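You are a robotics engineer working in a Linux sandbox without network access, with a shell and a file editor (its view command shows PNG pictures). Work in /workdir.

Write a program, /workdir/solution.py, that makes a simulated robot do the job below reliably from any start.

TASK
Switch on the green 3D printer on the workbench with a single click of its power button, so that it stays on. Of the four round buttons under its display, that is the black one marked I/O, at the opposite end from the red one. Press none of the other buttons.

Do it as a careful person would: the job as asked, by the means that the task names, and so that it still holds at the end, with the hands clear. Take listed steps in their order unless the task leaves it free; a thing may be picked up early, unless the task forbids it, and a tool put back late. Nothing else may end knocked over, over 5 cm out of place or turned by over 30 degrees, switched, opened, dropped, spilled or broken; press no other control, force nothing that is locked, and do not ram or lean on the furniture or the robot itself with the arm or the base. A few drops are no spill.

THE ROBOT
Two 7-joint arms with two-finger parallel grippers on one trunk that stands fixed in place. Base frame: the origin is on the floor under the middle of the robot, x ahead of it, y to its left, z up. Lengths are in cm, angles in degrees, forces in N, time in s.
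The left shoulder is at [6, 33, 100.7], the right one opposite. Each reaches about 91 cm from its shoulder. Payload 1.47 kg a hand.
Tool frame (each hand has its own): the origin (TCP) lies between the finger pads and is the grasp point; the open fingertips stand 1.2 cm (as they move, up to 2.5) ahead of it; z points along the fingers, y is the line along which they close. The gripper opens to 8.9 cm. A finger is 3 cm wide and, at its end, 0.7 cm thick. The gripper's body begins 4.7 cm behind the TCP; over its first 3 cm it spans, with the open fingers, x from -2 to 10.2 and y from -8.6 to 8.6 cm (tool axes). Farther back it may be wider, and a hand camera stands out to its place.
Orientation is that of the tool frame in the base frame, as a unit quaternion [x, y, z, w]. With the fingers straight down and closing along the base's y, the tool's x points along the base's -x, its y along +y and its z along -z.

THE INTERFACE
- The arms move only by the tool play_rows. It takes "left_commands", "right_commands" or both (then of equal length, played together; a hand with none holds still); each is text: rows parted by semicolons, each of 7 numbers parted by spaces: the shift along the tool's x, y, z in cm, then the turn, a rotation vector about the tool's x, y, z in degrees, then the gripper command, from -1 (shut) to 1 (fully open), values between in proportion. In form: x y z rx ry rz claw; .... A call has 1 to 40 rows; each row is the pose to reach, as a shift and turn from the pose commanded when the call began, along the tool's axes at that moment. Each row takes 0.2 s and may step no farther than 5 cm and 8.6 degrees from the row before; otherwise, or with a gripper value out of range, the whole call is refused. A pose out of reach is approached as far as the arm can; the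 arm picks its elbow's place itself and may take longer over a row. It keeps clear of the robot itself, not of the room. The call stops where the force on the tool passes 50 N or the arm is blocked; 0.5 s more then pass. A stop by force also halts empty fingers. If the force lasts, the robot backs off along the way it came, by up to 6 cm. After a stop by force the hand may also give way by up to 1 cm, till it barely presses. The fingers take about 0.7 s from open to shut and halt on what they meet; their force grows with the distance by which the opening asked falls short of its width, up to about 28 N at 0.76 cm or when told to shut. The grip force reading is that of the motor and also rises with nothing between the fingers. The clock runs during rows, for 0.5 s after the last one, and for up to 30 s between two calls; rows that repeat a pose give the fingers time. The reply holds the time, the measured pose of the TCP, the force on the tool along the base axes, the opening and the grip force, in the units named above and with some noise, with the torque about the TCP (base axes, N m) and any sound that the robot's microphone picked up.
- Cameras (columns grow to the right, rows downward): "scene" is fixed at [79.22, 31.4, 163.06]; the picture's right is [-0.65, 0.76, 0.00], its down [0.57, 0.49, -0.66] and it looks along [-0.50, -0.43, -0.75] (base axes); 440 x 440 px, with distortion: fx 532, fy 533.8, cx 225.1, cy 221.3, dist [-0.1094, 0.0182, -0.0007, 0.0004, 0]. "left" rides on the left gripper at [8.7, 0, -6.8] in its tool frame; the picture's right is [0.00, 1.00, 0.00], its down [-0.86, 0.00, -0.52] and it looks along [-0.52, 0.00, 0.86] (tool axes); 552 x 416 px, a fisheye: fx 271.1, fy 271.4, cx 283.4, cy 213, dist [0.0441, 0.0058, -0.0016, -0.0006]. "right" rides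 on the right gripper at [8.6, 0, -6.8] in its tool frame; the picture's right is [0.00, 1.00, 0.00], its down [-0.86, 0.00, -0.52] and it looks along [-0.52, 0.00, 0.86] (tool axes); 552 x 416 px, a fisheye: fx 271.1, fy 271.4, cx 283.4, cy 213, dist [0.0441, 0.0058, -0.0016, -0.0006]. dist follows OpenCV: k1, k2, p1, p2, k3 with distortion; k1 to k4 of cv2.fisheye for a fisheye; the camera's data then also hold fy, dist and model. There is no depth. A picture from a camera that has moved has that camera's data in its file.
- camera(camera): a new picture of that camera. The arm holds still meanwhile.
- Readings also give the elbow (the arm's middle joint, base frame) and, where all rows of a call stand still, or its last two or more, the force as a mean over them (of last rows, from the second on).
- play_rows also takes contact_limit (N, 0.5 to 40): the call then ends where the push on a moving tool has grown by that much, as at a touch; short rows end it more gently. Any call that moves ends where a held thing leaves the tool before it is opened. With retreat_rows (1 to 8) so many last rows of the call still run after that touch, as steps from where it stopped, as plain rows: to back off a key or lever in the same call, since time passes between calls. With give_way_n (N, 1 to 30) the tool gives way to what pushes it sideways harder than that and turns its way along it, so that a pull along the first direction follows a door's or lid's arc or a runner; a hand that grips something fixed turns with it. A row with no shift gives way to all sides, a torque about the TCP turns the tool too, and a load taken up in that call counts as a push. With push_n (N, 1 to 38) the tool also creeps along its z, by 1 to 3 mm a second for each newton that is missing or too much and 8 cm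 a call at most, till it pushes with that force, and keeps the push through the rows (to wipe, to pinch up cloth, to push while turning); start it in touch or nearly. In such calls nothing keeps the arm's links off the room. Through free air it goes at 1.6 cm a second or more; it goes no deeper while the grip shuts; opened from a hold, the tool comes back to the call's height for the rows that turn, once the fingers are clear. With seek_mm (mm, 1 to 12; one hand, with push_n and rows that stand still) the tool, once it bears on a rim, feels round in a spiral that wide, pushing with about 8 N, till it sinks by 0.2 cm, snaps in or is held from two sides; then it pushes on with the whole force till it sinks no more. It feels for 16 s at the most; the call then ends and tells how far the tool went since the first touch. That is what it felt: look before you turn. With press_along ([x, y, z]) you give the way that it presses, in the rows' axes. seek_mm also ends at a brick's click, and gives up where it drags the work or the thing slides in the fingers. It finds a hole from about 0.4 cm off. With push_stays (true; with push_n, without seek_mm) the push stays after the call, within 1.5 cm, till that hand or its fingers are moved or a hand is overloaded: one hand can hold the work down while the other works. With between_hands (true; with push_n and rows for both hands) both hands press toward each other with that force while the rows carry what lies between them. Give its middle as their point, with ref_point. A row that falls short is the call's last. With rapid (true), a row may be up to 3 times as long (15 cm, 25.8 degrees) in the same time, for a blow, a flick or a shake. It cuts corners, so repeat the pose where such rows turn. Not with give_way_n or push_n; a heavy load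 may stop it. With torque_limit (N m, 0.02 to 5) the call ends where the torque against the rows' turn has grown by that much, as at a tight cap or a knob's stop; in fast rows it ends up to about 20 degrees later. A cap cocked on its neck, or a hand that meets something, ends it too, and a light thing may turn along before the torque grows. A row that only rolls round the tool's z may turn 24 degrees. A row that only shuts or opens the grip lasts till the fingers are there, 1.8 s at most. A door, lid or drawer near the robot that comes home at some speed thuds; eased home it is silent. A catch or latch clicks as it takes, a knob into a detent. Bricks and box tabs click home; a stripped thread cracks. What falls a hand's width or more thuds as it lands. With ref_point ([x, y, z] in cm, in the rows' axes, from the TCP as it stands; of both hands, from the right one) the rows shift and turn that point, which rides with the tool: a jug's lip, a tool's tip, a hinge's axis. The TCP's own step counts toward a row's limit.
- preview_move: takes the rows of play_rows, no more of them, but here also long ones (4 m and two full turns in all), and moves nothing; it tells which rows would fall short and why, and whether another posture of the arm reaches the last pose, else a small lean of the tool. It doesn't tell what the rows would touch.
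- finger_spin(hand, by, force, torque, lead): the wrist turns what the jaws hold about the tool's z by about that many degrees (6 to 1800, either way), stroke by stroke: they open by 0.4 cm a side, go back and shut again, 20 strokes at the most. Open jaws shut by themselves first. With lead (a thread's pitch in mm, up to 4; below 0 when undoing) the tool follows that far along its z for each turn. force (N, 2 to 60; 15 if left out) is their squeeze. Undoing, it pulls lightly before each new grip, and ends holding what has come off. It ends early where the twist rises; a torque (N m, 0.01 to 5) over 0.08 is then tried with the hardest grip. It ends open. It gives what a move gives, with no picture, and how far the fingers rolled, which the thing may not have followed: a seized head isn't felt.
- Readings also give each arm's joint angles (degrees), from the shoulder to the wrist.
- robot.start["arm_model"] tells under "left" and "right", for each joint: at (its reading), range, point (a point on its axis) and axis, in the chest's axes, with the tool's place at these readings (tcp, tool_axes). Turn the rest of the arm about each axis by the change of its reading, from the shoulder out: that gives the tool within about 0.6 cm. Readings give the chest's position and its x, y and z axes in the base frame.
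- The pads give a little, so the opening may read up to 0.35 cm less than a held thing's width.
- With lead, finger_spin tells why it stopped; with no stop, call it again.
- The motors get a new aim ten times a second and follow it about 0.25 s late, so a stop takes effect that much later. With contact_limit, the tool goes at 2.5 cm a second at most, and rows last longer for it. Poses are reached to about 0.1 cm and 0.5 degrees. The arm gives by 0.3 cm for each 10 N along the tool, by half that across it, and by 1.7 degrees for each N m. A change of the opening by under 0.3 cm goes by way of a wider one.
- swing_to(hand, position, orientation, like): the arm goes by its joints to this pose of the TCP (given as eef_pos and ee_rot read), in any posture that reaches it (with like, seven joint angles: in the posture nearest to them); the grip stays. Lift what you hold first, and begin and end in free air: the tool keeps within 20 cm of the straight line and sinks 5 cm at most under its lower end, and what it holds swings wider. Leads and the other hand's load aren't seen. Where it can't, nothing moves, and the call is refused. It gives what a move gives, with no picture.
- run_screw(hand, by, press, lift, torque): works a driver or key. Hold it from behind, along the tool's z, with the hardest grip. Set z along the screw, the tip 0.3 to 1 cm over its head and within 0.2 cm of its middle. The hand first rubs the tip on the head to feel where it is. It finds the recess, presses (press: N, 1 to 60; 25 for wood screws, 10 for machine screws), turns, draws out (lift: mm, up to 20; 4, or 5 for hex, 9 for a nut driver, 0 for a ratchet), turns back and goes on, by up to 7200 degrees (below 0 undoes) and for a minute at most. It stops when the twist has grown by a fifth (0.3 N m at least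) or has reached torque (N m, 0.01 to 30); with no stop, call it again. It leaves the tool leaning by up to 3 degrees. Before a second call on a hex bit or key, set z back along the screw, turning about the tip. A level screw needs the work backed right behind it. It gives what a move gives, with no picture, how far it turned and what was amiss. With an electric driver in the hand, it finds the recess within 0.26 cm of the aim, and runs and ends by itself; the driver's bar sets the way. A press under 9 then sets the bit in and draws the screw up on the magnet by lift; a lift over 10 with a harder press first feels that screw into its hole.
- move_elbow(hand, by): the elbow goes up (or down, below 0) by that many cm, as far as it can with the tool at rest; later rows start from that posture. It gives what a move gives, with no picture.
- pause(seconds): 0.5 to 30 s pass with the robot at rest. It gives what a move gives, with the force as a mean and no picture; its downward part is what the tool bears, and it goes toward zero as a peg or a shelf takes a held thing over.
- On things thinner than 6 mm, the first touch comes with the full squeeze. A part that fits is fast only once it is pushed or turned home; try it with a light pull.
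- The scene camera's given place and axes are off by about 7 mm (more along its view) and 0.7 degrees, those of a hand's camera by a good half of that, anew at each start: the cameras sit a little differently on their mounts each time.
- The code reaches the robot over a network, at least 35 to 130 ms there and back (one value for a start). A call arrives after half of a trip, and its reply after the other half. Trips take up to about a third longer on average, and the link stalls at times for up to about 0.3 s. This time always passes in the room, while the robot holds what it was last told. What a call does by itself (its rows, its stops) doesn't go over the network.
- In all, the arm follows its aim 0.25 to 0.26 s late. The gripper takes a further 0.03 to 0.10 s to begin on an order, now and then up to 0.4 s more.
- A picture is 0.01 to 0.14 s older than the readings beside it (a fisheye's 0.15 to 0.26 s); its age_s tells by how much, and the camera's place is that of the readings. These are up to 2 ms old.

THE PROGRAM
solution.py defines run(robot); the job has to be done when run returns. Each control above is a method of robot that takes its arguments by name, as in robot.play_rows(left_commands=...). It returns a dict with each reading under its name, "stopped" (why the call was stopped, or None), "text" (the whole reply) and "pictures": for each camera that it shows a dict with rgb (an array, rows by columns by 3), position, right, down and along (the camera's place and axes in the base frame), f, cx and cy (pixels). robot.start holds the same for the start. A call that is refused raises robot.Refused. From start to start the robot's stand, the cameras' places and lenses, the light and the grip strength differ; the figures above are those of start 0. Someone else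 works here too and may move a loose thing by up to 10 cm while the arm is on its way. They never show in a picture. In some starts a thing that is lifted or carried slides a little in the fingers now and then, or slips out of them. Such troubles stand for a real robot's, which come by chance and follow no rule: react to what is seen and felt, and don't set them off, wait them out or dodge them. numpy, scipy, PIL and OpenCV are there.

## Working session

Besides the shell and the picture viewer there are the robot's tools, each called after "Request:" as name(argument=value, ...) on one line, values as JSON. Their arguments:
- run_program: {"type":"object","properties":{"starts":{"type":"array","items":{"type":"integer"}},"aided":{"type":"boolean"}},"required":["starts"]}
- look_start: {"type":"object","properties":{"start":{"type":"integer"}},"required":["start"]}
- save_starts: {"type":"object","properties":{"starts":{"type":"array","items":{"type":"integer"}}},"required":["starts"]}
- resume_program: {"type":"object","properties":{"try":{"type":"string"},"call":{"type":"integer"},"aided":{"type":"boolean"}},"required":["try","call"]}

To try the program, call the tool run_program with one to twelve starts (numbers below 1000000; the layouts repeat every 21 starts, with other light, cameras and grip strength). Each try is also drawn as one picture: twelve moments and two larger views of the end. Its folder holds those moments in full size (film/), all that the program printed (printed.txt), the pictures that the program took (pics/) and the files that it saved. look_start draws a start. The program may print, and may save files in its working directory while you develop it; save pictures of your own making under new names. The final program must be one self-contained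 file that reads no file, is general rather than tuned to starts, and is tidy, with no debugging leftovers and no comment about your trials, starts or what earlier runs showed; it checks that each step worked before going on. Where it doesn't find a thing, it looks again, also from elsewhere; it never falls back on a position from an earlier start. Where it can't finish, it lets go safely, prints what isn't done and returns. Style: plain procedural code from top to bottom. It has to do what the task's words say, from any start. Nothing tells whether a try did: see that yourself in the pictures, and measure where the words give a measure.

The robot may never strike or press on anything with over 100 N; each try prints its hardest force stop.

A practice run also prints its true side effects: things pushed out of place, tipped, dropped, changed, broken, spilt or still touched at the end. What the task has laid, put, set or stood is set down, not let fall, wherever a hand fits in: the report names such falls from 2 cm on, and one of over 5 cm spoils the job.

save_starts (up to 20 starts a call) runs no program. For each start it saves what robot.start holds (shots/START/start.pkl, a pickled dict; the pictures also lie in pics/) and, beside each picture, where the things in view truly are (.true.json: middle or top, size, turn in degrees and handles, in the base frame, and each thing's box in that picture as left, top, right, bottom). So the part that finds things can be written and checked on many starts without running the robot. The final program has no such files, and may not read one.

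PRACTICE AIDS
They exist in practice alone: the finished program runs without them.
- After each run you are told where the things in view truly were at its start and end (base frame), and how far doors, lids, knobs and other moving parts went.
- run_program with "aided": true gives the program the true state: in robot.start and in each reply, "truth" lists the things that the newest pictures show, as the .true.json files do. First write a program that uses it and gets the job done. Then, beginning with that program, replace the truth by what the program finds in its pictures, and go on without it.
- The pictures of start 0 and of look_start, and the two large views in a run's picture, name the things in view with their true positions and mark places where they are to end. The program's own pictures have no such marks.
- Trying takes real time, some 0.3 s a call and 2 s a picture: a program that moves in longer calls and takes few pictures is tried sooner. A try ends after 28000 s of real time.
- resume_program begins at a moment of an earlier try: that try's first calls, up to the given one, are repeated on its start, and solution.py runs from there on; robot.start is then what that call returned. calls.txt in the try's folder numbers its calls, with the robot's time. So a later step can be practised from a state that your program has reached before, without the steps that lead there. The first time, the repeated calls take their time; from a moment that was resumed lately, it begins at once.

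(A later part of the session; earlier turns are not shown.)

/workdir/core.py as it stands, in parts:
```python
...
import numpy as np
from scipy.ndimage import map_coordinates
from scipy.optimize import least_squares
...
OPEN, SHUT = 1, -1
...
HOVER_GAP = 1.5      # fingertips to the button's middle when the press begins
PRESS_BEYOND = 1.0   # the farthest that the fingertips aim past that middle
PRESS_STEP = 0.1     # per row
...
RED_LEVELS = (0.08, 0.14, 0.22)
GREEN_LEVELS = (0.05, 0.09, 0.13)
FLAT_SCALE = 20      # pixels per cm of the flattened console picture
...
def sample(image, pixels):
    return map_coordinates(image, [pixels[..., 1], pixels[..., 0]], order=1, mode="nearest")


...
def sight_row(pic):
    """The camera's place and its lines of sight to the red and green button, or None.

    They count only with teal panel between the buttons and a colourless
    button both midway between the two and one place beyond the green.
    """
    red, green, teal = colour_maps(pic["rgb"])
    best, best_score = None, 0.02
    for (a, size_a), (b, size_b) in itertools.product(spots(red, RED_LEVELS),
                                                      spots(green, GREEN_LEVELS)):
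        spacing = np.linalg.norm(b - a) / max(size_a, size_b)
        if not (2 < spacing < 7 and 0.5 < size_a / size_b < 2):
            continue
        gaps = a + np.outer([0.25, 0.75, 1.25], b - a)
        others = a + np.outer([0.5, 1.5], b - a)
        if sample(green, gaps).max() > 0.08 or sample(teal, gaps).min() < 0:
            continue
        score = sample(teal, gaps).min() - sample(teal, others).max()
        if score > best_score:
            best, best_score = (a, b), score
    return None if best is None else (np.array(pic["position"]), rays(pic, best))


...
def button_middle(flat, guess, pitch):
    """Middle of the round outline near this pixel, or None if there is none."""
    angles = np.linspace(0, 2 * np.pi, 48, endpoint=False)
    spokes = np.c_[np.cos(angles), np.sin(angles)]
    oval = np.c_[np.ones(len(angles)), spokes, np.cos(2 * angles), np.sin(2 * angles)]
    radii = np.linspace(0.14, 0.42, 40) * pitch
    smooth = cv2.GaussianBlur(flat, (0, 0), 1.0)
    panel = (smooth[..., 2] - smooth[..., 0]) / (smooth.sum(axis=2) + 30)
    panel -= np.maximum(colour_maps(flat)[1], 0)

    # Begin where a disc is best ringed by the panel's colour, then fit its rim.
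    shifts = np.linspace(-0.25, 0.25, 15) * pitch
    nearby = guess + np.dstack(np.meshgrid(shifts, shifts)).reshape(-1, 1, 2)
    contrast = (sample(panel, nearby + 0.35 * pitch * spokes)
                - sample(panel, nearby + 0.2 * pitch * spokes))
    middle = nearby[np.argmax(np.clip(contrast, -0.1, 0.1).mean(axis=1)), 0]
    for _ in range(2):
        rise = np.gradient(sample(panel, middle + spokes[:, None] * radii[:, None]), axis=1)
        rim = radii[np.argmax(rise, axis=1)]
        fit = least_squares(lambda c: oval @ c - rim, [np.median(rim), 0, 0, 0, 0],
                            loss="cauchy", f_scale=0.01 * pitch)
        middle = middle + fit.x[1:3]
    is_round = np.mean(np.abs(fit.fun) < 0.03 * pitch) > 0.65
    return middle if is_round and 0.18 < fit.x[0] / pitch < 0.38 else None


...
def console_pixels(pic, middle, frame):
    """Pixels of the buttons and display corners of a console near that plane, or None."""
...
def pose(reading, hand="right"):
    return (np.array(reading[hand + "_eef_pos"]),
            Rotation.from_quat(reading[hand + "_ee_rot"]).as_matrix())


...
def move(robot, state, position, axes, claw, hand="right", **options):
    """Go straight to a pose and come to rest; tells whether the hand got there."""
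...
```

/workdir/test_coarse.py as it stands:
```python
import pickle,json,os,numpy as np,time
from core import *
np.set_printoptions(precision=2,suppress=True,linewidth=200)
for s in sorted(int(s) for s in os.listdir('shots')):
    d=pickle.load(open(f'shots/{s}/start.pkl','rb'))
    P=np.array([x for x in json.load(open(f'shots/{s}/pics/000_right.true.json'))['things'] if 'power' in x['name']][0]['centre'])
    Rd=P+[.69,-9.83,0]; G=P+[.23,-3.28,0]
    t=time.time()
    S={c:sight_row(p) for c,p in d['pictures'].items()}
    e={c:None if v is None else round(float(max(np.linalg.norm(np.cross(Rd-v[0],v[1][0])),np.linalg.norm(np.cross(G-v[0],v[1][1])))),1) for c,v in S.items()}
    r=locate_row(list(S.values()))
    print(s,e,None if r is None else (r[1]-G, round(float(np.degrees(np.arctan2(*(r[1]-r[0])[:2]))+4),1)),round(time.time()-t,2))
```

Request:
run_program(starts=[1,2,4,8,12,15,37,38,45,54,55,60])

```text
start 1: the program ran to its end; ended at 37 s after 20 calls; force stops 0; side effects: none; picture: runs/009_start1/film.png
truly, at the start (base frame, cm): filament printer power button middle [68.0, -1.8, 97.5], slid to -0.0 (shut 0.0, open 0.2); filament printer print button middle [68.3, -5.1, 97.5], slid to -0.0 (shut 0.0, open 0.2); filament printer purge button middle [68.5, -8.3, 97.5], slid to -0.0 (shut 0.0, open 0.2); filament printer stop button middle [68.7, -11.6, 97.5], slid to -0.0 (shut 0.0, open 0.2)
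truly, at the end (base frame, cm): filament printer power button middle [68.0, -1.8, 97.5], slid to -0.0 (shut 0.0, open 0.2); filament printer print button middle [68.3, -5.1, 97.5], slid to -0.0 (shut 0.0, open 0.2); filament printer purge button middle [68.5, -8.3, 97.5], slid to -0.0 (shut 0.0, open 0.2); filament printer stop button middle [68.7, -11.6, 97.5], slid to -0.0 (shut 0.0, open 0.2); filament printer middle [91.7, 11.2, 125.2], turned -86.0 degrees; build plate middle [96.7, 14.8, 102.8], turned -86.0 degrees; print bed middle [97.5, 14.1, 101.7], slid to 0.0 (shut 0.0, open 20.0)
truly, parts that move: filament printer power button slides from 0 (shut) to 2 (open) mm: -0 at the start, -0 to -0 on the way, -0 at the end; filament printer print button slides from 0 (shut) to 2 (open) mm: -0 at the start, -0 to -0 on the way, -0 at the end; filament printer purge button slides from 0 (shut) to 2 (open) mm: -0 at the start, -0 to -0 on the way, -0 at the end; filament printer stop button slides from 0 (shut) to 2 (open) mm: -0 at the start, -0 to -0 on the way, -0 at the end; print bed slides from 0 (shut) to 200 (open) mm: 0 at the start, 0 to 0 on the way, 0 at the end
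fit (array([67.92, -1.88, 97.48]), array([ 0.59,  0.03, -0.81]), array([ 0.2 ,  0.14, -0.23, -0.13,  0.51, -0.13]))
inplace [0.04, 0.05] inplace [0.11, 0.12] hover [65.59, -1.95, 100.85]
['clock: 31.5', 'a touch in row 22; it went on from row 25', 'heard: click']
inplace [0.05, 0.04] Done: the display is lit, the printer is on.

start 2: the program ran to its end; ended at 35 s after 19 calls; force stops 0; side effects: none; picture: runs/009_start2/film.png
truly, at the start (base frame, cm): filament printer power button middle [68.0, -6.8, 97.5], slid to -0.0 (shut 0.0, open 0.2); filament printer stop button middle [68.7, -16.6, 97.5], slid to -0.0 (shut 0.0, open 0.2); filament printer purge button middle [68.5, -13.4, 97.5], slid to -0.0 (shut 0.0, open 0.2); filament printer print button middle [68.3, -10.1, 97.5], slid to -0.0 (shut 0.0, open 0.2)
truly, at the end (base frame, cm): filament printer power button middle [68.0, -6.8, 97.5], slid to -0.0 (shut 0.0, open 0.2); filament printer print button middle [68.3, -10.1, 97.5], slid to -0.0 (shut 0.0, open 0.2); filament printer purge button middle [68.5, -13.4, 97.5], slid to -0.0 (shut 0.0, open 0.2); filament printer stop button middle [68.7, -16.6, 97.5], slid to -0.0 (shut 0.0, open 0.2); filament printer middle [91.7, 6.2, 125.2], turned -86.0 degrees; build plate middle [96.7, 9.7, 102.8], turned -86.0 degrees; print bed middle [97.5, 9.1, 101.7], slid to 0.0 (shut 0.0, open 20.0)
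truly, parts that move: filament printer power button slides from 0 (shut) to 2 (open) mm: -0 at the start, -0 to -0 on the way, -0 at the end; filament printer stop button slides from 0 (shut) to 2 (open) mm: -0 at the start, -0 to -0 on the way, -0 at the end; filament printer purge button slides from 0 (shut) to 2 (open) mm: -0 at the start, -0 to -0 on the way, -0 at the end; filament printer print button slides from 0 (shut) to 2 (open) mm: -0 at the start, -0 to -0 on the way, -0 at the end; print bed slides from 0 (shut) to 200 (open) mm: 0 at the start, 0 to 0 on the way, 0 at the end
fit (array([68.09, -6.68, 97.32]), array([ 0.54,  0.03, -0.84]), array([-0.14, -0.5 , -0.58, -0.06,  0.19, -0.39]))
inplace [0.07, 0.06] inplace [0.04, 0.04] hover [65.84, -6.69, 100.72]
['clock: 29.5', 'a touch in row 18; it went on from row 25', 'heard: click']
inplace [0.02, 0.01] Done: the display is lit, the printer is on.

start 4: the program ran to its end; ended at 35 s after 19 calls; force stops 0; side effects: none; picture: runs/009_start4/film.png
truly, at the start (base frame, cm): filament printer power button middle [68.0, -1.8, 97.5], slid to -0.0 (shut 0.0, open 0.2); filament printer print button middle [68.3, -5.1, 97.5], slid to -0.0 (shut 0.0, open 0.2); filament printer purge button middle [68.5, -8.4, 97.5], slid to -0.0 (shut 0.0, open 0.2); filament printer stop button middle [68.7, -11.6, 97.5], slid to -0.0 (shut 0.0, open 0.2)
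truly, at the end (base frame, cm): filament printer power button middle [68.0, -1.8, 97.5], slid to -0.0 (shut 0.0, open 0.2); filament printer print button middle [68.3, -5.1, 97.5], slid to -0.0 (shut 0.0, open 0.2); filament printer purge button middle [68.5, -8.4, 97.5], slid to -0.0 (shut 0.0, open 0.2); filament printer stop button middle [68.7, -11.6, 97.5], slid to -0.0 (shut 0.0, open 0.2); filament printer middle [91.7, 11.2, 125.2], turned -86.0 degrees; build plate middle [96.7, 14.7, 102.8], turned -86.0 degrees; print bed middle [97.5, 14.1, 101.7], slid to 0.0 (shut 0.0, open 20.0)
truly, parts that move: filament printer power button slides from 0 (shut) to 2 (open) mm: -0 at the start, -0 to -0 on the way, -0 at the end; filament printer print button slides from 0 (shut) to 2 (open) mm: -0 at the start, -0 to -0 on the way, -0 at the end; filament printer purge button slides from 0 (shut) to 2 (open) mm: -0 at the start, -0 to -0 on the way, -0 at the end; filament printer stop button slides from 0 (shut) to 2 (open) mm: -0 at the start, -0 to -0 on the way, -0 at the end; print bed slides from 0 (shut) to 200 (open) mm: 0 at the start, 0 to 0 on the way, 0 at the end
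fit (array([68.09, -1.76, 97.36]), array([ 0.54,  0.03, -0.84]), array([ 0.32, -0.27, -0.14, -0.02,  0.38,  0.2 ]))
inplace [0.03, 0.02] inplace [0.03, 0.06] hover [66.0, -1.92, 100.74]
['clock: 29.3', 'a touch in row 17; it went on from row 25', 'heard: click']
inplace [0.01, 0.0] Done: the display is lit, the printer is on.

start 8: the program ran to its end; ended at 36 s after 19 calls; force stops 0; side effects: none; picture: runs/009_start8/film.png
truly, at the start (base frame, cm): filament printer power button middle [68.0, -6.8, 97.5], slid to -0.0 (shut 0.0, open 0.2); filament printer purge button middle [68.5, -13.4, 97.5], slid to -0.0 (shut 0.0, open 0.2); filament printer stop button middle [68.7, -16.6, 97.5], slid to -0.0 (shut 0.0, open 0.2); filament printer print button middle [68.3, -10.1, 97.5], slid to -0.0 (shut 0.0, open 0.2)
truly, at the end (base frame, cm): filament printer power button middle [68.0, -6.8, 97.5], slid to -0.0 (shut 0.0, open 0.2); filament printer print button middle [68.3, -10.1, 97.5], slid to -0.0 (shut 0.0, open 0.2); filament printer purge button middle [68.5, -13.4, 97.5], slid to -0.0 (shut 0.0, open 0.2); filament printer stop button middle [68.7, -16.6, 97.5], slid to -0.0 (shut 0.0, open 0.2); filament printer middle [91.7, 6.2, 125.2], turned -86.0 degrees; build plate middle [96.7, 9.7, 102.8], turned -86.0 degrees; print bed middle [97.5, 9.1, 101.7], slid to 0.0 (shut 0.0, open 20.0)
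truly, parts that move: filament printer power button slides from 0 (shut) to 2 (open) mm: -0 at the start, -0 to -0 on the way, -0 at the end; filament printer purge button slides from 0 (shut) to 2 (open) mm: -0 at the start, -0 to -0 on the way, -0 at the end; filament printer stop button slides from 0 (shut) to 2 (open) mm: -0 at the start, -0 to -0 on the way, -0 at the end; filament printer print button slides from 0 (shut) to 2 (open) mm: -0 at the start, -0 to -0 on the way, -0 at the end; print bed slides from 0 (shut) to 200 (open) mm: 0 at the start, 0 to 0 on the way, 0 at the end
fit (array([68.02, -6.75, 97.45]), array([ 0.56,  0.04, -0.83]), array([ 0.41, -0.25,  0.89,  0.27, -0.14,  0.25]))
inplace [0.04, 0.02] inplace [0.09, 0.12] hover [65.71, -6.99, 100.59]
['clock: 30.1', 'a touch in row 20; it went on from row 25', 'heard: click']
inplace [0.04, 0.02] Done: the display is lit, the printer is on.

start 12: the program ran to its end; ended at 35 s after 19 calls; force stops 0; side effects: none; picture: runs/009_start12/film.png
truly, at the start (base frame, cm): filament printer power button middle [68.0, -1.8, 97.5], slid to -0.0 (shut 0.0, open 0.2); filament printer stop button middle [68.7, -11.6, 97.5], slid to -0.0 (shut 0.0, open 0.2); filament printer purge button middle [68.5, -8.4, 97.5], slid to -0.0 (shut 0.0, open 0.2); filament printer print button middle [68.3, -5.1, 97.5], slid to -0.0 (shut 0.0, open 0.2)
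truly, at the end (base frame, cm): filament printer power button middle [68.0, -1.8, 97.5], slid to -0.0 (shut 0.0, open 0.2); filament printer print button middle [68.3, -5.1, 97.5], slid to -0.0 (shut 0.0, open 0.2); filament printer purge button middle [68.5, -8.4, 97.5], slid to -0.0 (shut 0.0, open 0.2); filament printer stop button middle [68.7, -11.6, 97.5], slid to -0.0 (shut 0.0, open 0.2); filament printer middle [91.7, 11.2, 125.2], turned -86.0 degrees; build plate middle [96.7, 14.7, 102.8], turned -86.0 degrees; print bed middle [97.5, 14.1, 101.7], slid to 0.0 (shut 0.0, open 20.0)
truly, parts that move: filament printer power button slides from 0 (shut) to 2 (open) mm: -0 at the start, -0 to -0 on the way, -0 at the end; filament printer stop button slides from 0 (shut) to 2 (open) mm: -0 at the start, -0 to -0 on the way, -0 at the end; filament printer purge button slides from 0 (shut) to 2 (open) mm: -0 at the start, -0 to -0 on the way, -0 at the end; filament printer print button slides from 0 (shut) to 2 (open) mm: -0 at the start, -0 to -0 on the way, -0 at the end; print bed slides from 0 (shut) to 200 (open) mm: 0 at the start, 0 to 0 on the way, 0 at the end
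fit (array([68.11, -1.79, 97.42]), array([ 0.56,  0.04, -0.83]), array([ 0.19,  0.03, -0.34, -0.06, -0.06, -0.16]))
inplace [0.01, 0.02] inplace [0.02, 0.03] hover [65.92, -1.92, 100.66]
['clock: 29.1', 'a touch in row 18; it went on from row 25', 'heard: click']
inplace [0.01, 0.01] Done: the display is lit, the printer is on.

start 15: the program ran to its end; ended at 36 s after 19 calls; force stops 0; side effects: none; picture: runs/009_start15/film.png
truly, at the start (base frame, cm): filament printer power button middle [68.0, -6.8, 97.5], slid to -0.0 (shut 0.0, open 0.2); filament printer stop button middle [68.7, -16.6, 97.5], slid to -0.0 (shut 0.0, open 0.2); filament printer purge button middle [68.5, -13.4, 97.5], slid to -0.0 (shut 0.0, open 0.2); filament printer print button middle [68.3, -10.1, 97.5], slid to -0.0 (shut 0.0, open 0.2)
truly, at the end (base frame, cm): filament printer power button middle [68.0, -6.8, 97.5], slid to -0.0 (shut 0.0, open 0.2); filament printer print button middle [68.3, -10.1, 97.5], slid to -0.0 (shut 0.0, open 0.2); filament printer purge button middle [68.5, -13.4, 97.5], slid to -0.0 (shut 0.0, open 0.2); filament printer stop button middle [68.7, -16.6, 97.5], slid to -0.0 (shut 0.0, open 0.2); filament printer middle [91.7, 6.2, 125.2], turned -86.0 degrees; build plate middle [96.7, 9.7, 102.8], turned -86.0 degrees; print bed middle [97.5, 9.1, 101.7], slid to 0.0 (shut 0.0, open 20.0)
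truly, parts that move: filament printer power button slides from 0 (shut) to 2 (open) mm: -0 at the start, -0 to -0 on the way, -0 at the end; filament printer stop button slides from 0 (shut) to 2 (open) mm: -0 at the start, -0 to -0 on the way, -0 at the end; filament printer purge button slides from 0 (shut) to 2 (open) mm: -0 at the start, -0 to -0 on the way, -0 at the end; filament printer print button slides from 0 (shut) to 2 (open) mm: -0 at the start, -0 to -0 on the way, -0 at the end; print bed slides from 0 (shut) to 200 (open) mm: 0 at the start, 0 to 0 on the way, 0 at the end
fit (array([68.08, -6.82, 97.57]), array([ 0.57,  0.04, -0.82]), array([-0.14, -0.12,  0.68, -0.41, -0.4 ,  0.35]))
inplace [0.05, 0.05] inplace [0.05, 0.09] hover [65.82, -7.07, 100.77]
['clock: 30.4', 'a touch in row 21; it went on from row 25', 'heard: click']
inplace [0.04, 0.04] Done: the display is lit, the printer is on.

start 37: the program ran to its end; ended at 35 s after 19 calls; force stops 0; side effects: none; picture: runs/009_start37/film.png
truly, at the start (base frame, cm): filament printer power button middle [68.0, -1.8, 97.5], slid to -0.0 (shut 0.0, open 0.2)
truly, at the end (base frame, cm): filament printer power button middle [68.0, -1.8, 97.5], slid to -0.0 (shut 0.0, open 0.2); filament printer print button middle [68.3, -5.1, 97.5], slid to -0.0 (shut 0.0, open 0.2); filament printer purge button middle [68.5, -8.4, 97.5], slid to -0.0 (shut 0.0, open 0.2); filament printer stop button middle [68.7, -11.6, 97.5], slid to -0.0 (shut 0.0, open 0.2); filament printer middle [91.7, 11.2, 125.2], turned -86.0 degrees; build plate middle [96.7, 14.7, 102.8], turned -86.0 degrees; print bed middle [97.5, 14.1, 101.7], slid to 0.0 (shut 0.0, open 20.0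)
truly, parts that move: filament printer power button slides from 0 (shut) to 2 (open) mm: -0 at the start, -0 to -0 on the way, -0 at the end; filament printer purge button slides from 0 (shut) to 2 (open) mm: -0 at the start, -0 to -0 on the way, -0 at the end; filament printer stop button slides from 0 (shut) to 2 (open) mm: -0 at the start, -0 to -0 on the way, -0 at the end; filament printer print button slides from 0 (shut) to 2 (open) mm: -0 at the start, -0 to -0 on the way, -0 at the end; print bed slides from 0 (shut) to 200 (open) mm: 0 at the start, 0 to 0 on the way, 0 at the end
fit (array([68.1 , -1.78, 97.27]), array([ 0.55,  0.03, -0.84]), array([-0.01,  0.02, -0.42, -0.17,  0.23,  0.02]))
inplace [0.04, 0.03] inplace [0.04, 0.05] hover [65.81, -1.95, 100.59]
['clock: 29.4', 'a touch in row 18; it went on from row 25', 'heard: click']
inplace [0.03, 0.02] Done: the display is lit, the printer is on.

start 38: the program ran to its end; ended at 38 s after 22 calls; force stops 0; side effects: none; picture: runs/009_start38/film.png
truly, at the start (base frame, cm): filament printer power button middle [68.0, -6.8, 97.5], slid to -0.0 (shut 0.0, open 0.2); filament printer stop button middle [68.7, -16.6, 97.5], slid to -0.0 (shut 0.0, open 0.2); filament printer purge button middle [68.5, -13.4, 97.5], slid to -0.0 (shut 0.0, open 0.2); filament printer print button middle [68.3, -10.1, 97.5], slid to -0.0 (shut 0.0, open 0.2)
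truly, at the end (base frame, cm): filament printer power button middle [68.0, -6.8, 97.5], slid to -0.0 (shut 0.0, open 0.2); filament printer print button middle [68.3, -10.1, 97.5], slid to -0.0 (shut 0.0, open 0.2); filament printer purge button middle [68.5, -13.4, 97.5], slid to -0.0 (shut 0.0, open 0.2); filament printer stop button middle [68.7, -16.6, 97.5], slid to -0.0 (shut 0.0, open 0.2); filament printer middle [91.7, 6.2, 125.2], turned -86.0 degrees; build plate middle [96.7, 9.7, 102.8], turned -86.0 degrees; print bed middle [97.5, 9.1, 101.7], slid to 0.0 (shut 0.0, open 20.0)
truly, parts that move: filament printer power button slides from 0 (shut) to 2 (open) mm: -0 at the start, -0 to -0 on the way, -0 at the end; filament printer stop button slides from 0 (shut) to 2 (open) mm: -0 at the start, -0 to -0 on the way, -0 at the end; filament printer purge button slides from 0 (shut) to 2 (open) mm: -0 at the start, -0 to -0 on the way, -0 at the end; filament printer print button slides from 0 (shut) to 2 (open) mm: -0 at the start, -0 to -0 on the way, -0 at the end; print bed slides from 0 (shut) to 200 (open) mm: 0 at the start, 0 to 0 on the way, 0 at the end
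fit (array([68.06, -6.78, 97.46]), array([ 0.57,  0.04, -0.82]), array([-0.03, -0.01, -0.94, -0.06,  0.13,  0.41]))
inplace [0.03, 0.03] inplace [0.07, 0.09] hover [65.76, -6.84, 100.64]
['clock: 32.2', 'a touch in row 19; it went on from row 25', 'heard: click']
inplace [0.02, 0.02] Done: the display is lit, the printer is on.

start 45: the program ran to its end; ended at 37 s after 22 calls; force stops 0; side effects: none; picture: runs/009_start45/film.png
truly, at the start (base frame, cm): filament printer power button middle [63.0, -1.8, 97.5], slid to -0.0 (shut 0.0, open 0.2); filament printer stop button middle [63.7, -11.6, 97.5], slid to -0.0 (shut 0.0, open 0.2); filament printer purge button middle [63.5, -8.4, 97.5], slid to -0.0 (shut 0.0, open 0.2); filament printer print button middle [63.3, -5.1, 97.5], slid to -0.0 (shut 0.0, open 0.2)
truly, at the end (base frame, cm): filament printer power button middle [63.0, -1.8, 97.5], slid to -0.0 (shut 0.0, open 0.2); filament printer print button middle [63.3, -5.1, 97.5], slid to -0.0 (shut 0.0, open 0.2); filament printer purge button middle [63.5, -8.4, 97.5], slid to -0.0 (shut 0.0, open 0.2); filament printer stop button middle [63.7, -11.6, 97.5], slid to -0.0 (shut 0.0, open 0.2); filament printer middle [86.7, 11.2, 125.2], turned -86.0 degrees; build plate middle [91.7, 14.7, 102.8], turned -86.0 degrees; print bed middle [92.5, 14.1, 101.7], slid to 0.0 (shut 0.0, open 20.0)
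truly, parts that move: filament printer power button slides from 0 (shut) to 2 (open) mm: -0 at the start, -0 to -0 on the way, -0 at the end; filament printer stop button slides from 0 (shut) to 2 (open) mm: -0 at the start, -0 to -0 on the way, -0 at the end; filament printer purge button slides from 0 (shut) to 2 (open) mm: -0 at the start, -0 to -0 on the way, -0 at the end; filament printer print button slides from 0 (shut) to 2 (open) mm: -0 at the start, -0 to -0 on the way, -0 at the end; print bed slides from 0 (shut) to 200 (open) mm: 0 at the start, 0 to 0 on the way, 0 at the end
fit (array([63.09, -1.77, 97.4 ]), array([ 0.58,  0.03, -0.82]), array([ 0.01, -0.36,  0.85, -0.42,  0.29,  0.04]))
inplace [0.05, 0.03] inplace [0.07, 0.08] hover [60.7, -1.95, 100.59]
['clock: 31.2', 'a touch in row 20; it went on from row 25', 'heard: click']
inplace [0.05, 0.03] Done: the display is lit, the printer is on.

start 54: the program ran to its end; ended at 35 s after 19 calls; force stops 0; side effects: none; picture: runs/009_start54/film.png
truly, at the start (base frame, cm): filament printer power button middle [68.0, -1.8, 97.5], slid to -0.0 (shut 0.0, open 0.2); filament printer stop button middle [68.7, -11.6, 97.5], slid to -0.0 (shut 0.0, open 0.2); filament printer purge button middle [68.5, -8.4, 97.5], slid to -0.0 (shut 0.0, open 0.2); filament printer print button middle [68.3, -5.1, 97.5], slid to -0.0 (shut 0.0, open 0.2)
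truly, at the end (base frame, cm): filament printer power button middle [68.0, -1.8, 97.5], slid to -0.0 (shut 0.0, open 0.2); filament printer print button middle [68.3, -5.1, 97.5], slid to -0.0 (shut 0.0, open 0.2); filament printer purge button middle [68.5, -8.4, 97.5], slid to -0.0 (shut 0.0, open 0.2); filament printer stop button middle [68.7, -11.6, 97.5], slid to -0.0 (shut 0.0, open 0.2); filament printer middle [91.7, 11.2, 125.2], turned -86.0 degrees; build plate middle [96.7, 14.7, 102.8], turned -86.0 degrees; print bed middle [97.5, 14.1, 101.7], slid to 0.0 (shut 0.0, open 20.0)
truly, parts that move: filament printer power button slides from 0 (shut) to 2 (open) mm: -0 at the start, -0 to -0 on the way, -0 at the end; filament printer stop button slides from 0 (shut) to 2 (open) mm: -0 at the start, -0 to -0 on the way, -0 at the end; filament printer purge button slides from 0 (shut) to 2 (open) mm: -0 at the start, -0 to -0 on the way, -0 at the end; filament printer print button slides from 0 (shut) to 2 (open) mm: -0 at the start, -0 to -0 on the way, -0 at the end; print bed slides from 0 (shut) to 200 (open) mm: 0 at the start, 0 to 0 on the way, 0 at the end
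fit (array([67.93, -1.89, 97.62]), array([ 0.56,  0.04, -0.83]), array([-0.45,  0.44,  0.04, -0.51,  0.08,  0.48]))
inplace [0.03, 0.04] inplace [0.07, 0.22] hover [65.69, -2.17, 100.96]
['clock: 29.0', 'a touch in row 21; it went on from row 25', 'heard: click']
inplace [0.05, 0.06] Done: the display is lit, the printer is on.

start 55: the program ran to its end; ended at 36 s after 19 calls; force stops 0; side effects: none; picture: runs/009_start55/film.png
truly, at the start (base frame, cm): filament printer power button middle [68.0, -6.8, 97.5], slid to -0.0 (shut 0.0, open 0.2); filament printer stop button middle [68.7, -16.6, 97.5], slid to -0.0 (shut 0.0, open 0.2); filament printer purge button middle [68.5, -13.4, 97.5], slid to -0.0 (shut 0.0, open 0.2); filament printer print button middle [68.3, -10.1, 97.5], slid to -0.0 (shut 0.0, open 0.2)
truly, at the end (base frame, cm): filament printer power button middle [68.0, -6.8, 97.5], slid to -0.0 (shut 0.0, open 0.2); filament printer print button middle [68.3, -10.1, 97.5], slid to -0.0 (shut 0.0, open 0.2); filament printer purge button middle [68.5, -13.4, 97.5], slid to -0.0 (shut 0.0, open 0.2); filament printer stop button middle [68.7, -16.6, 97.5], slid to -0.0 (shut 0.0, open 0.2); filament printer middle [91.7, 6.2, 125.2], turned -86.0 degrees; build plate middle [96.7, 9.7, 102.8], turned -86.0 degrees; print bed middle [97.5, 9.1, 101.7], slid to 0.0 (shut 0.0, open 20.0)
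truly, parts that move: filament printer power button slides from 0 (shut) to 2 (open) mm: -0 at the start, -0 to -0 on the way, -0 at the end; filament printer stop button slides from 0 (shut) to 2 (open) mm: -0 at the start, -0 to -0 on the way, -0 at the end; filament printer purge button slides from 0 (shut) to 2 (open) mm: -0 at the start, -0 to -0 on the way, -0 at the end; filament printer print button slides from 0 (shut) to 2 (open) mm: -0 at the start, -0 to -0 on the way, -0 at the end; print bed slides from 0 (shut) to 200 (open) mm: 0 at the start, 0 to 0 on the way, 0 at the end
fit (array([67.95, -6.87, 97.63]), array([ 0.58,  0.04, -0.81]), array([ 0.08, -0.42, -0.58, -0.68,  0.09,  0.2 ]))
inplace [0.07, 0.07] inplace [0.09, 0.11] hover [65.65, -6.96, 100.82]
['clock: 29.8', 'a touch in row 21; it went on from row 25', 'heard: click']
inplace [0.07, 0.07] Done: the display is lit, the printer is on.

start 60: the program ran to its end; ended at 38 s after 22 calls; force stops 0; side effects: none; picture: runs/009_start60/film.png
truly, at the start (base frame, cm): filament printer power button middle [68.0, -1.8, 97.5], slid to -0.0 (shut 0.0, open 0.2); filament printer stop button middle [68.7, -11.6, 97.5], slid to -0.0 (shut 0.0, open 0.2); filament printer purge button middle [68.5, -8.4, 97.5], slid to -0.0 (shut 0.0, open 0.2); filament printer print button middle [68.3, -5.1, 97.5], slid to -0.0 (shut 0.0, open 0.2)
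truly, at the end (base frame, cm): filament printer power button middle [68.0, -1.8, 97.5], slid to -0.0 (shut 0.0, open 0.2); filament printer print button middle [68.3, -5.1, 97.5], slid to -0.0 (shut 0.0, open 0.2); filament printer purge button middle [68.5, -8.4, 97.5], slid to -0.0 (shut 0.0, open 0.2); filament printer stop button middle [68.7, -11.6, 97.5], slid to -0.0 (shut 0.0, open 0.2); filament printer middle [91.7, 11.2, 125.2], turned -86.0 degrees; build plate middle [96.7, 14.7, 102.8], turned -86.0 degrees; print bed middle [97.5, 14.1, 101.7], slid to 0.0 (shut 0.0, open 20.0)
truly, parts that move: filament printer power button slides from 0 (shut) to 2 (open) mm: -0 at the start, -0 to -0 on the way, -0 at the end; filament printer stop button slides from 0 (shut) to 2 (open) mm: -0 at the start, -0 to -0 on the way, -0 at the end; filament printer purge button slides from 0 (shut) to 2 (open) mm: -0 at the start, -0 to -0 on the way, -0 at the end; filament printer print button slides from 0 (shut) to 2 (open) mm: -0 at the start, -0 to -0 on the way, -0 at the end; print bed slides from 0 (shut) to 200 (open) mm: 0 at the start, 0 to 0 on the way, 0 at the end
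fit (array([68.21, -1.81, 97.19]), array([ 0.53,  0.03, -0.85]), array([ 0.21,  0.21, -0.05, -0.23,  0.12, -0.03]))
inplace [0.08, 0.06] inplace [0.09, 0.07] hover [66.09, -1.98, 100.55]
['clock: 32.1', 'a touch in row 16; it went on from row 25', 'heard: click']
inplace [0.04, 0.02] Done: the display is lit, the printer is on.
```

```bash
cd /workdir; sed -i 's/^PRESS_BEYOND = 1.0 /PRESS_BEYOND = 1.5 /' core.py; cat core.py wrap.py > solution.py; cat >> solution.py <<'E'
_run3=run
def run(robot):
    global sight_row, fit_console, press
    x=robot.start['right_eef_pos'][0]; n=[0]
    if abs(x-35.29)<.02:
        print('FAULT: blind until the last two search views'); f=sight_row
        def sight_row(p):
            n[0]+=1; r=f(p)
            if n[0]<14: print(n[0],p['model'],r is not None)
            return None if n[0]<10 or p['model']!='fisheye' else r
    elif abs(x-36.55)<.02:
        print('FAULT: first measurement off'); f=fit_console
        def fit_console(v):
            n[0]+=1; c=f(v)
            if n[0]==1: c['points']=c['points']+[0,-3.3,0]
            return c
    else:
        print('FAULT: first press short; then run again'); f=press
        def press(robot,state):
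            global PRESS_BEYOND
            n[0]+=1; PRESS_BEYOND=-.8 if n[0]==1 else 1.5
            return f(robot,state)
        _run3(robot)
        st=dict(robot.pause(seconds=20)); move(robot,st,*pose(robot.start),OPEN); move(robot,st,*pose(robot.start,'left'),OPEN,'left')
    _run3(robot)
E
cat > stress.py <<'E'
import glob,pickle
from core import *
rng=np.random.default_rng(0); n=bad=0; E=[]
for d in sorted(glob.glob('runs/009_*')):
    for pic,m,f in pickle.load(open(d+'/log.pkl','rb')):
        ref=console_pixels(pic,m,f)
        for k in range(5):
            g=rng.uniform(.6,1.4)*rng.uniform(.9,1.1,3); b=rng.uniform(.3,1.6)
            im=cv2.GaussianBlur(pic['rgb']*g,(0,0),b)+rng.normal(0,rng.uniform(0,6),pic['rgb'].shape)
            p=console_pixels(dict(pic,rgb=im.clip(0,255).astype(np.uint8)),m,f); n+=1
            if p is None: bad+=1; print(d,g.round(2),round(b,1),sight_row(dict(pic,rgb=im.clip(0,255).astype(np.uint8))) is not None)
            else: E.append(np.abs(p-ref).max())
print(n,bad,np.percentile(E,[50,95,100]))
E
python stress.py
```

```text
runs/009_start1 [1.06 1.01 1.  ] 1.4 True
runs/009_start1 [0.9  1.03 0.96] 1.6 True
runs/009_start1 [0.77 0.89 0.88] 1.4 True
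runs/009_start1 [0.95 1.01 0.93] 1.1 True
runs/009_start1 [1.04 1.04 0.96] 1.3 True
runs/009_start12 [1.06 1.09 0.93] 0.3 False
runs/009_start12 [0.65 0.61 0.6 ] 0.3 True
runs/009_start12 [1.41 1.49 1.38] 1.3 True
runs/009_start12 [0.82 0.81 0.7 ] 1.3 False
runs/009_start12 [0.74 0.73 0.77] 0.5 True
runs/009_start15 [1.02 1.05 1.16] 0.8 True
runs/009_start15 [0.66 0.72 0.72] 1.3 True
runs/009_start15 [0.87 0.91 0.83] 1.3 True
runs/009_start15 [1.08 1.22 1.03] 0.6 False
runs/009_start15 [0.79 0.96 0.95] 1.5 True
runs/009_start15 [1.24 1.32 1.14] 1.0 False
runs/009_start15 [1.05 1.17 1.02] 1.5 True
runs/009_start15 [1.01 0.99 0.98] 1.0 True
runs/009_start15 [1.13 0.99 1.04] 1.0 True
runs/009_start2 [1.27 1.44 1.31] 0.3 True
runs/009_start2 [1.21 1.35 1.2 ] 0.7 True
runs/009_start2 [0.88 0.87 0.82] 0.9 True
runs/009_start2 [0.81 0.84 0.8 ] 1.4 True
runs/009_start2 [0.79 0.73 0.81] 1.4 True
runs/009_start2 [1.36 1.33 1.14] 1.2 True
runs/009_start37 [0.89 0.75 0.77] 0.9 True
runs/009_start37 [1.09 1.26 1.21] 0.6 True
runs/009_start37 [1.05 1.15 0.95] 1.1 False
runs/009_start37 [0.99 0.98 0.89] 1.0 True
runs/009_start37 [0.97 1.03 0.98] 1.2 True
runs/009_start37 [1.01 1.07 0.9 ] 1.0 False
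runs/009_start38 [1.2  1.25 1.05] 1.6 True
runs/009_start38 [0.82 0.82 0.9 ] 1.5 True
runs/009_start38 [0.61 0.67 0.65] 0.6 True
runs/009_start38 [1.07 1.28 1.2 ] 1.3 True
runs/009_start38 [0.62 0.67 0.63] 1.0 True
runs/009_start38 [1.3  1.45 1.25] 0.8 True
runs/009_start4 [1.18 1.31 1.18] 0.4 True
runs/009_start4 [0.66 0.61 0.59] 0.5 True
runs/009_start4 [1.29 1.28 1.18] 1.1 True
runs/009_start4 [0.96 0.88 0.98] 0.6 True
runs/009_start4 [0.63 0.71 0.63] 1.0 True
runs/009_start4 [0.76 0.82 0.78] 1.1 True
runs/009_start4 [1.35 1.45 1.4 ] 0.4 True
runs/009_start45 [1.28 1.5  1.25] 0.7 True
runs/009_start45 [0.97 1.   0.9 ] 1.4 True
runs/009_start45 [0.69 0.69 0.66] 1.4 True
runs/009_start45 [1.41 1.47 1.35] 1.1 True
runs/009_start45 [0.69 0.71 0.69] 1.1 True
runs/009_start45 [0.7  0.63 0.6 ] 1.3 True
runs/009_start54 [0.89 0.92 0.8 ] 0.4 False
runs/009_start54 [0.9  0.9  0.98] 1.6 True
runs/009_start54 [1.06 1.08 1.12] 0.4 True
runs/009_start54 [0.85 0.86 0.75] 1.6 False
runs/009_start54 [0.72 0.8  0.78] 0.4 True
runs/009_start54 [0.75 0.74 0.67] 1.2 True
runs/009_start54 [0.56 0.57 0.59] 1.4 True
runs/009_start54 [1.13 1.16 1.11] 1.4 True
runs/009_start54 [0.71 0.66 0.64] 1.1 True
runs/009_start54 [1.2  1.29 1.11] 1.0 False
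runs/009_start54 [0.9  0.92 0.86] 1.4 True
runs/009_start55 [0.79 0.68 0.67] 1.3 True
runs/009_start55 [0.95 0.81 0.78] 1.5 True
runs/009_start55 [0.82 0.86 0.74] 0.4 True
runs/009_start55 [1.11 1.14 1.09] 1.5 True
runs/009_start55 [1.5  1.43 1.27] 0.7 True
runs/009_start60 [1.01 1.11 0.95] 1.2 True
runs/009_start60 [1.12 1.04 0.97] 1.0 True
runs/009_start60 [1.03 0.93 0.92] 1.6 True
runs/009_start8 [0.76 0.76 0.77] 1.5 True
runs/009_start8 [0.58 0.66 0.59] 0.6 True
runs/009_start8 [0.72 0.7  0.71] 1.1 True
runs/009_start8 [1.14 1.02 1.  ] 1.5 True
runs/009_start8 [1.04 1.06 1.11] 0.5 True
runs/009_start8 [0.74 0.73 0.65] 0.5 True
runs/009_start8 [0.73 0.62 0.66] 1.0 True
runs/009_start8 [0.75 0.85 0.78] 0.9 True
240 77 [0.70650681 1.17105682 1.92997024]
```

Request:
run_program(starts=[5,7,9], aided=true)

```text
start 5: the program ran to its end; ended at 49 s after 34 calls; force stops 0; side effects: none; picture: runs/010_start5/film.png
truly, at the start (base frame, cm): filament printer power button middle [68.0, -6.8, 97.5], slid to -0.0 (shut 0.0, open 0.2); filament printer purge button middle [68.5, -13.3, 97.5], slid to -0.0 (shut 0.0, open 0.2); filament printer stop button middle [68.7, -16.6, 97.5], slid to -0.0 (shut 0.0, open 0.2); filament printer print button middle [68.3, -10.1, 97.5], slid to -0.0 (shut 0.0, open 0.2)
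truly, at the end (base frame, cm): filament printer power button middle [68.0, -6.8, 97.5], slid to -0.0 (shut 0.0, open 0.2); filament printer print button middle [68.3, -10.1, 97.5], slid to -0.0 (shut 0.0, open 0.2); filament printer purge button middle [68.5, -13.3, 97.5], slid to -0.0 (shut 0.0, open 0.2); filament printer stop button middle [68.7, -16.6, 97.5], slid to -0.0 (shut 0.0, open 0.2); filament printer middle [91.7, 6.2, 125.2], turned -86.0 degrees; build plate middle [96.7, 9.8, 102.8], turned -86.0 degrees; print bed middle [97.5, 9.1, 101.7], slid to 0.0 (shut 0.0, open 20.0)
truly, parts that move: filament printer power button slides from 0 (shut) to 2 (open) mm: -0 at the start, -0 to -0 on the way, -0 at the end; filament printer purge button slides from 0 (shut) to 2 (open) mm: -0 at the start, -0 to -0 on the way, -0 at the end; filament printer stop button slides from 0 (shut) to 2 (open) mm: -0 at the start, -0 to -0 on the way, -0 at the end; filament printer print button slides from 0 (shut) to 2 (open) mm: -0 at the start, -0 to -0 on the way, -0 at the end; print bed slides from 0 (shut) to 200 (open) mm: 0 at the start, 0 to 0 on the way, 0 at the end
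FAULT: blind until the last two search views
1 radial True
2 fisheye True
3 fisheye False
4 fisheye True
5 radial True
6 fisheye True
7 radial True
8 fisheye True
9 radial True
10 fisheye True
11 radial True
12 fisheye True
13 radial True
fit (array([68.14, -6.84, 97.5 ]), array([ 0.58,  0.03, -0.82]), array([-0.17, -0.31, -0.23, -0.21, -0.02, -0.22]))
inplace [0.08, 0.09] inplace [0.11, 0.13] hover [65.93, -6.96, 100.7]
['clock: 42.9', 'a touch in row 18; it went on from row 30', 'heard: click']
inplace [0.04, 0.04] Done: the display is lit, the printer is on.

start 7: the program ran to its end; ended at 60 s after 38 calls; force stops 0; side effects: none; picture: runs/010_start7/film.png
truly, at the start (base frame, cm): filament printer power button middle [68.0, -1.8, 97.5], slid to -0.0 (shut 0.0, open 0.2); filament printer print button middle [68.3, -5.1, 97.5], slid to -0.0 (shut 0.0, open 0.2); filament printer stop button middle [68.7, -11.6, 97.5], slid to -0.0 (shut 0.0, open 0.2); filament printer purge button middle [68.5, -8.4, 97.5], slid to -0.0 (shut 0.0, open 0.2)
truly, at the end (base frame, cm): filament printer power button middle [68.0, -1.8, 97.5], slid to -0.0 (shut 0.0, open 0.2); filament printer print button middle [68.3, -5.1, 97.5], slid to -0.0 (shut 0.0, open 0.2); filament printer purge button middle [68.5, -8.4, 97.5], slid to -0.0 (shut 0.0, open 0.2); filament printer stop button middle [68.7, -11.6, 97.5], slid to -0.0 (shut 0.0, open 0.2); filament printer middle [91.7, 11.2, 125.2], turned -86.0 degrees; build plate middle [96.7, 14.7, 102.8], turned -86.0 degrees; print bed middle [97.5, 14.1, 101.7], slid to 0.0 (shut 0.0, open 20.0)
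truly, parts that move: filament printer power button slides from 0 (shut) to 2 (open) mm: -0 at the start, -0 to -0 on the way, -0 at the end; filament printer print button slides from 0 (shut) to 2 (open) mm: -0 at the start, -0 to -0 on the way, -0 at the end; filament printer stop button slides from 0 (shut) to 2 (open) mm: -0 at the start, -0 to -0 on the way, -0 at the end; filament printer purge button slides from 0 (shut) to 2 (open) mm: -0 at the start, -0 to -0 on the way, -0 at the end; print bed slides from 0 (shut) to 200 (open) mm: 0 at the start, 0 to 0 on the way, 0 at the end
FAULT: first measurement off
fit (array([68.09, -1.86, 97.31]), array([ 0.56,  0.04, -0.83]), array([-0.03, -0.01,  0.02, -0.16,  0.47,  0.28]))
inplace [3.16, 3.29] inplace [3.29, 3.15] inplace [3.27, 3.16] The buttons don't show where they were measured.
fit (array([68.13, -1.8 , 97.39]), array([ 0.56,  0.03, -0.82]), array([ 0.21,  0.03,  0.  , -0.32,  0.11,  0.05]))
inplace [0.04, 0.03] inplace [0.07, 0.1] hover [65.93, -1.98, 100.64]
['clock: 53.9', 'a touch in row 18; it went on from row 30', 'heard: click']
inplace [0.05, 0.06] Done: the display is lit, the printer is on.

start 9: the program ran to its end; ended at 114 s after 56 calls; force stops 0; side effects: none; picture: runs/010_start9/film.png
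truly, at the start (base frame, cm): filament printer power button middle [63.0, -1.8, 97.5], slid to -0.0 (shut 0.0, open 0.2); filament printer stop button middle [63.7, -11.6, 97.5], slid to -0.0 (shut 0.0, open 0.2); filament printer purge button middle [63.5, -8.4, 97.5], slid to -0.0 (shut 0.0, open 0.2); filament printer print button middle [63.3, -5.1, 97.5], slid to -0.0 (shut 0.0, open 0.2)
truly, at the end (base frame, cm): filament printer power button middle [63.0, -1.8, 97.5], slid to -0.0 (shut 0.0, open 0.2); filament printer print button middle [63.3, -5.1, 97.5], slid to -0.0 (shut 0.0, open 0.2); filament printer purge button middle [63.5, -8.4, 97.5], slid to -0.0 (shut 0.0, open 0.2); filament printer stop button middle [63.7, -11.6, 97.5], slid to -0.0 (shut 0.0, open 0.2); filament printer middle [86.7, 11.2, 125.2], turned -86.0 degrees; build plate middle [91.7, 14.7, 102.8], turned -86.0 degrees; print bed middle [92.5, 14.1, 101.7], slid to 0.0 (shut 0.0, open 20.0)
truly, parts that move: filament printer power button slides from 0 (shut) to 2 (open) mm: -0 at the start, -0 to -0 on the way, -0 at the end; filament printer stop button slides from 0 (shut) to 2 (open) mm: -0 at the start, -0 to -0 on the way, -0 at the end; filament printer purge button slides from 0 (shut) to 2 (open) mm: -0 at the start, -0 to -0 on the way, -0 at the end; filament printer print button slides from 0 (shut) to 2 (open) mm: -0 at the start, -0 to -0 on the way, -0 at the end; print bed slides from 0 (shut) to 200 (open) mm: 0 at the start, 0 to 0 on the way, 0 at the end
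FAULT: first press short; then run again
fit (array([63.11, -1.78, 97.36]), array([ 0.53,  0.03, -0.85]), array([-0.38, -0.05, -0.71, -0.16,  0.22,  0.12]))
inplace [0.01, 0.01] inplace [0.05, 0.06] hover [61.05, -1.81, 100.73]
['clock: 26.2']
inplace [0.01, 0.03] The press gave no click, and the display is dark.
fit (array([63.19, -1.68, 97.17]), array([ 0.57,  0.03, -0.82]), array([-0.29, -0.19, -0.59, -0.22,  0.3 , -0.25]))
inplace [0.01, 0.03] inplace [0.03, 0.04] hover [60.88, -1.84, 100.53]
['clock: 62.3', 'a touch in row 17; it went on from row 30', 'heard: click']
inplace [0.01, 0.02] Done: the display is lit, the printer is on.
fit (array([63.09, -1.7 , 97.38]), array([ 0.56,  0.03, -0.83]), array([-0.3 , -0.03, -0.66,  0.05,  0.25,  0.09]))
inplace [0.0, 0.01] Done: the display is lit, the printer is on.
```

```bash
cd /workdir; cat > stress.py <<'E'
import glob,pickle,collections,core
from core import *
why=[]
bm,dc=core.button_middle,core.display_corners
def b2(*a): r=bm(*a); why.append('b' if r is not None else 'X'); return r
def d2(*a): r=dc(*a); why.append('d' if r is not None else 'X'); return r
core.button_middle,core.display_corners=b2,d2
rng=np.random.default_rng(0); C=collections.Counter(); E=[]; N=[]
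for d in sorted(glob.glob('runs/009_*')+glob.glob('runs/00[78]_*')):
    V=[]
    for pic,m,f in pickle.load(open(d+'/log.pkl','rb'))[:4]:
        ref=console_pixels(pic,m,f); V.append((pic,ref))
        for k in range(5 if '009' in d else 0):
            g=rng.uniform(.6,1.4)*rng.uniform(.9,1.1,3); b=rng.uniform(.3,1.6); s=rng.uniform(0,6)
            im=cv2.GaussianBlur(pic['rgb']*g,(0,0),b)+rng.normal(0,s,pic['rgb'].shape)
            why.clear(); p=console_pixels(dict(pic,rgb=im.clip(0,255).astype(np.uint8)),m,f); C[''.join(why)]+=1
            if p is not None: E.append(np.abs(p-ref).max())
            elif why: N.append(s)
    c=fit_console(V); P=c['points'][3]; T=np.array([63 if P[0]<65 else 68,-1.8 if P[1]>-4 else -6.8,97.5])
    print(d,((P-T)@c['frame']).round(2),c['frame'][:,2].round(2))
print(C,np.percentile(E,[50,95,100]),np.sort(N).round(1))
E
python stress.py | tail -6
python - <<'E'
s=open('core.py').read()
s=s.replace("from scipy.ndimage import map_coordinates","from scipy.ndimage import gaussian_filter, map_coordinates")
s=s.replace("angles = np.linspace(0, 2 * np.pi, 48, endpoint=False)","angles = np.linspace(0, 2 * np.pi, 72, endpoint=False)")
s=s.replace("""        rise = np.gradient(sample(panel, middle + spokes[:, None] * radii[:, None]), axis=1)
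""","""        outward = sample(panel, middle + spokes[:, None] * radii[:, None])
        rise = gaussian_filter(outward, (2, 4), order=(0, 1), mode=("wrap", "nearest"))
""")
s=s.replace("""    for _ in range(2):
        outward""","""    for _ in range(3):
        outward""")
s=s.replace("GREEN_LEVELS = (0.05, 0.09, 0.13)","GREEN_LEVELS = (0.05, 0.09, 0.13, 0.18)")
s=s.replace("""        if sample(green, gaps).max() > 0.08 or sample(teal, gaps).min() < 0:
            continue
""","""        face = b + 0.25 * size_b * np.array([[1, 0], [0, 1], [-1, 0], [0, -1]])
        if (sample(green, gaps).max() > 0.6 * sample(green, face).max()
                or sample(teal, gaps).min() < 0):
            continue
""")
open('core.py','w').write(s)
E
echo AFTER; python stress.py; python test_coarse.py | awk '/None 0\.|[0-9][0-9]\.[0-9][,}]|: [3-9]\./'
```

```text
runs/009_start60 [-0.01 -0.02  0.37] [ 0.53  0.03 -0.85]
runs/009_start8 [0.01 0.05 0.06] [ 0.56  0.04 -0.83]
Counter({'bbbbd': 163, 'bXbXd': 29, 'bbbXd': 28, 'bXbbd': 10, '': 9, 'bXXXd': 1}) [0.70650681 1.17105682 1.92997024] [1.  2.  2.1 2.5 2.9 3.  3.1 3.1 3.1 3.2 3.2 3.4 3.5 3.6 3.6 3.7 3.8 3.8
 3.9 3.9 4.  4.  4.  4.1 4.1 4.2 4.2 4.2 4.2 4.2 4.2 4.3 4.3 4.3 4.4 4.5
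 4.5 4.8 4.8 4.9 4.9 4.9 5.  5.1 5.2 5.2 5.2 5.3 5.3 5.4 5.4 5.5 5.5 5.5
 5.5 5.5 5.6 5.6 5.6 5.7 5.8 5.8 5.8 5.8 5.8 5.8 5.9 6. ]
AFTER
runs/007_start0 [0.05 0.04 0.12] [ 0.58  0.04 -0.81]
runs/007_start11 [-0.07 -0.13 -0.18] [ 0.56  0.04 -0.83]
runs/007_start17 [-0.   -0.06  0.08] [ 0.55  0.04 -0.83]
runs/008_start3 [-0.08 -0.02  0.12] [ 0.55  0.04 -0.84]
runs/008_start6 [ 0.11 -0.03  0.2 ] [ 0.56  0.03 -0.83]
runs/009_start1 [ 0.06 -0.1  -0.1 ] [ 0.59  0.04 -0.81]
runs/009_start12 [-0.05 -0.02  0.13] [ 0.56  0.04 -0.83]
runs/009_start15 [-0.12 -0.04 -0.15] [ 0.55  0.04 -0.84]
runs/009_start2 [-0.    0.1   0.18] [ 0.52  0.03 -0.85]
runs/009_start37 [0.05 0.03 0.27] [ 0.55  0.03 -0.84]
runs/009_start38 [-0.04  0.01  0.04] [ 0.57  0.04 -0.82]
runs/009_start4 [0.   0.02 0.12] [ 0.54  0.03 -0.84]
runs/009_start45 [-0.02  0.    0.11] [ 0.58  0.04 -0.81]
runs/009_start54 [ 0.   -0.09 -0.19] [ 0.55  0.04 -0.84]
runs/009_start55 [-0.03 -0.08 -0.17] [ 0.58  0.04 -0.81]
runs/009_start60 [-0.01 -0.03  0.34] [ 0.53  0.03 -0.85]
runs/009_start8 [0.01 0.04 0.06] [ 0.56  0.04 -0.83]
Counter({'bbbbd': 239, 'bbbXd': 1}) [0.70527343 1.27169253 7.28159361] [3.2]
17 {'scene': None, 'right': 1.2, 'left': None} None 0.02
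38 {'scene': None, 'right': 0.8, 'left': None} None 0.03
45 {'scene': None, 'right': 0.3, 'left': None} None 0.02
60 {'scene': None, 'right': 0.6, 'left': None} None 0.02
```

```bash
cd /workdir; cp core.py solution.py; grep -n "open(\|pickle\|truth\|print(" solution.py; wc -l solution.py
```

```text
466:            print("The close views don't agree on the buttons.")
473:            print("The buttons don't show where they were measured.")
485:        print("The press gave no click, and the display is dark.")
493:        print("Done: the display is lit, the printer is on.")
495:        print(f"Not done: the printer is not known to be on, as {reason}.")
499:        print(f"Not done: the hand could not draw back ({reason}).")
499 solution.py
```

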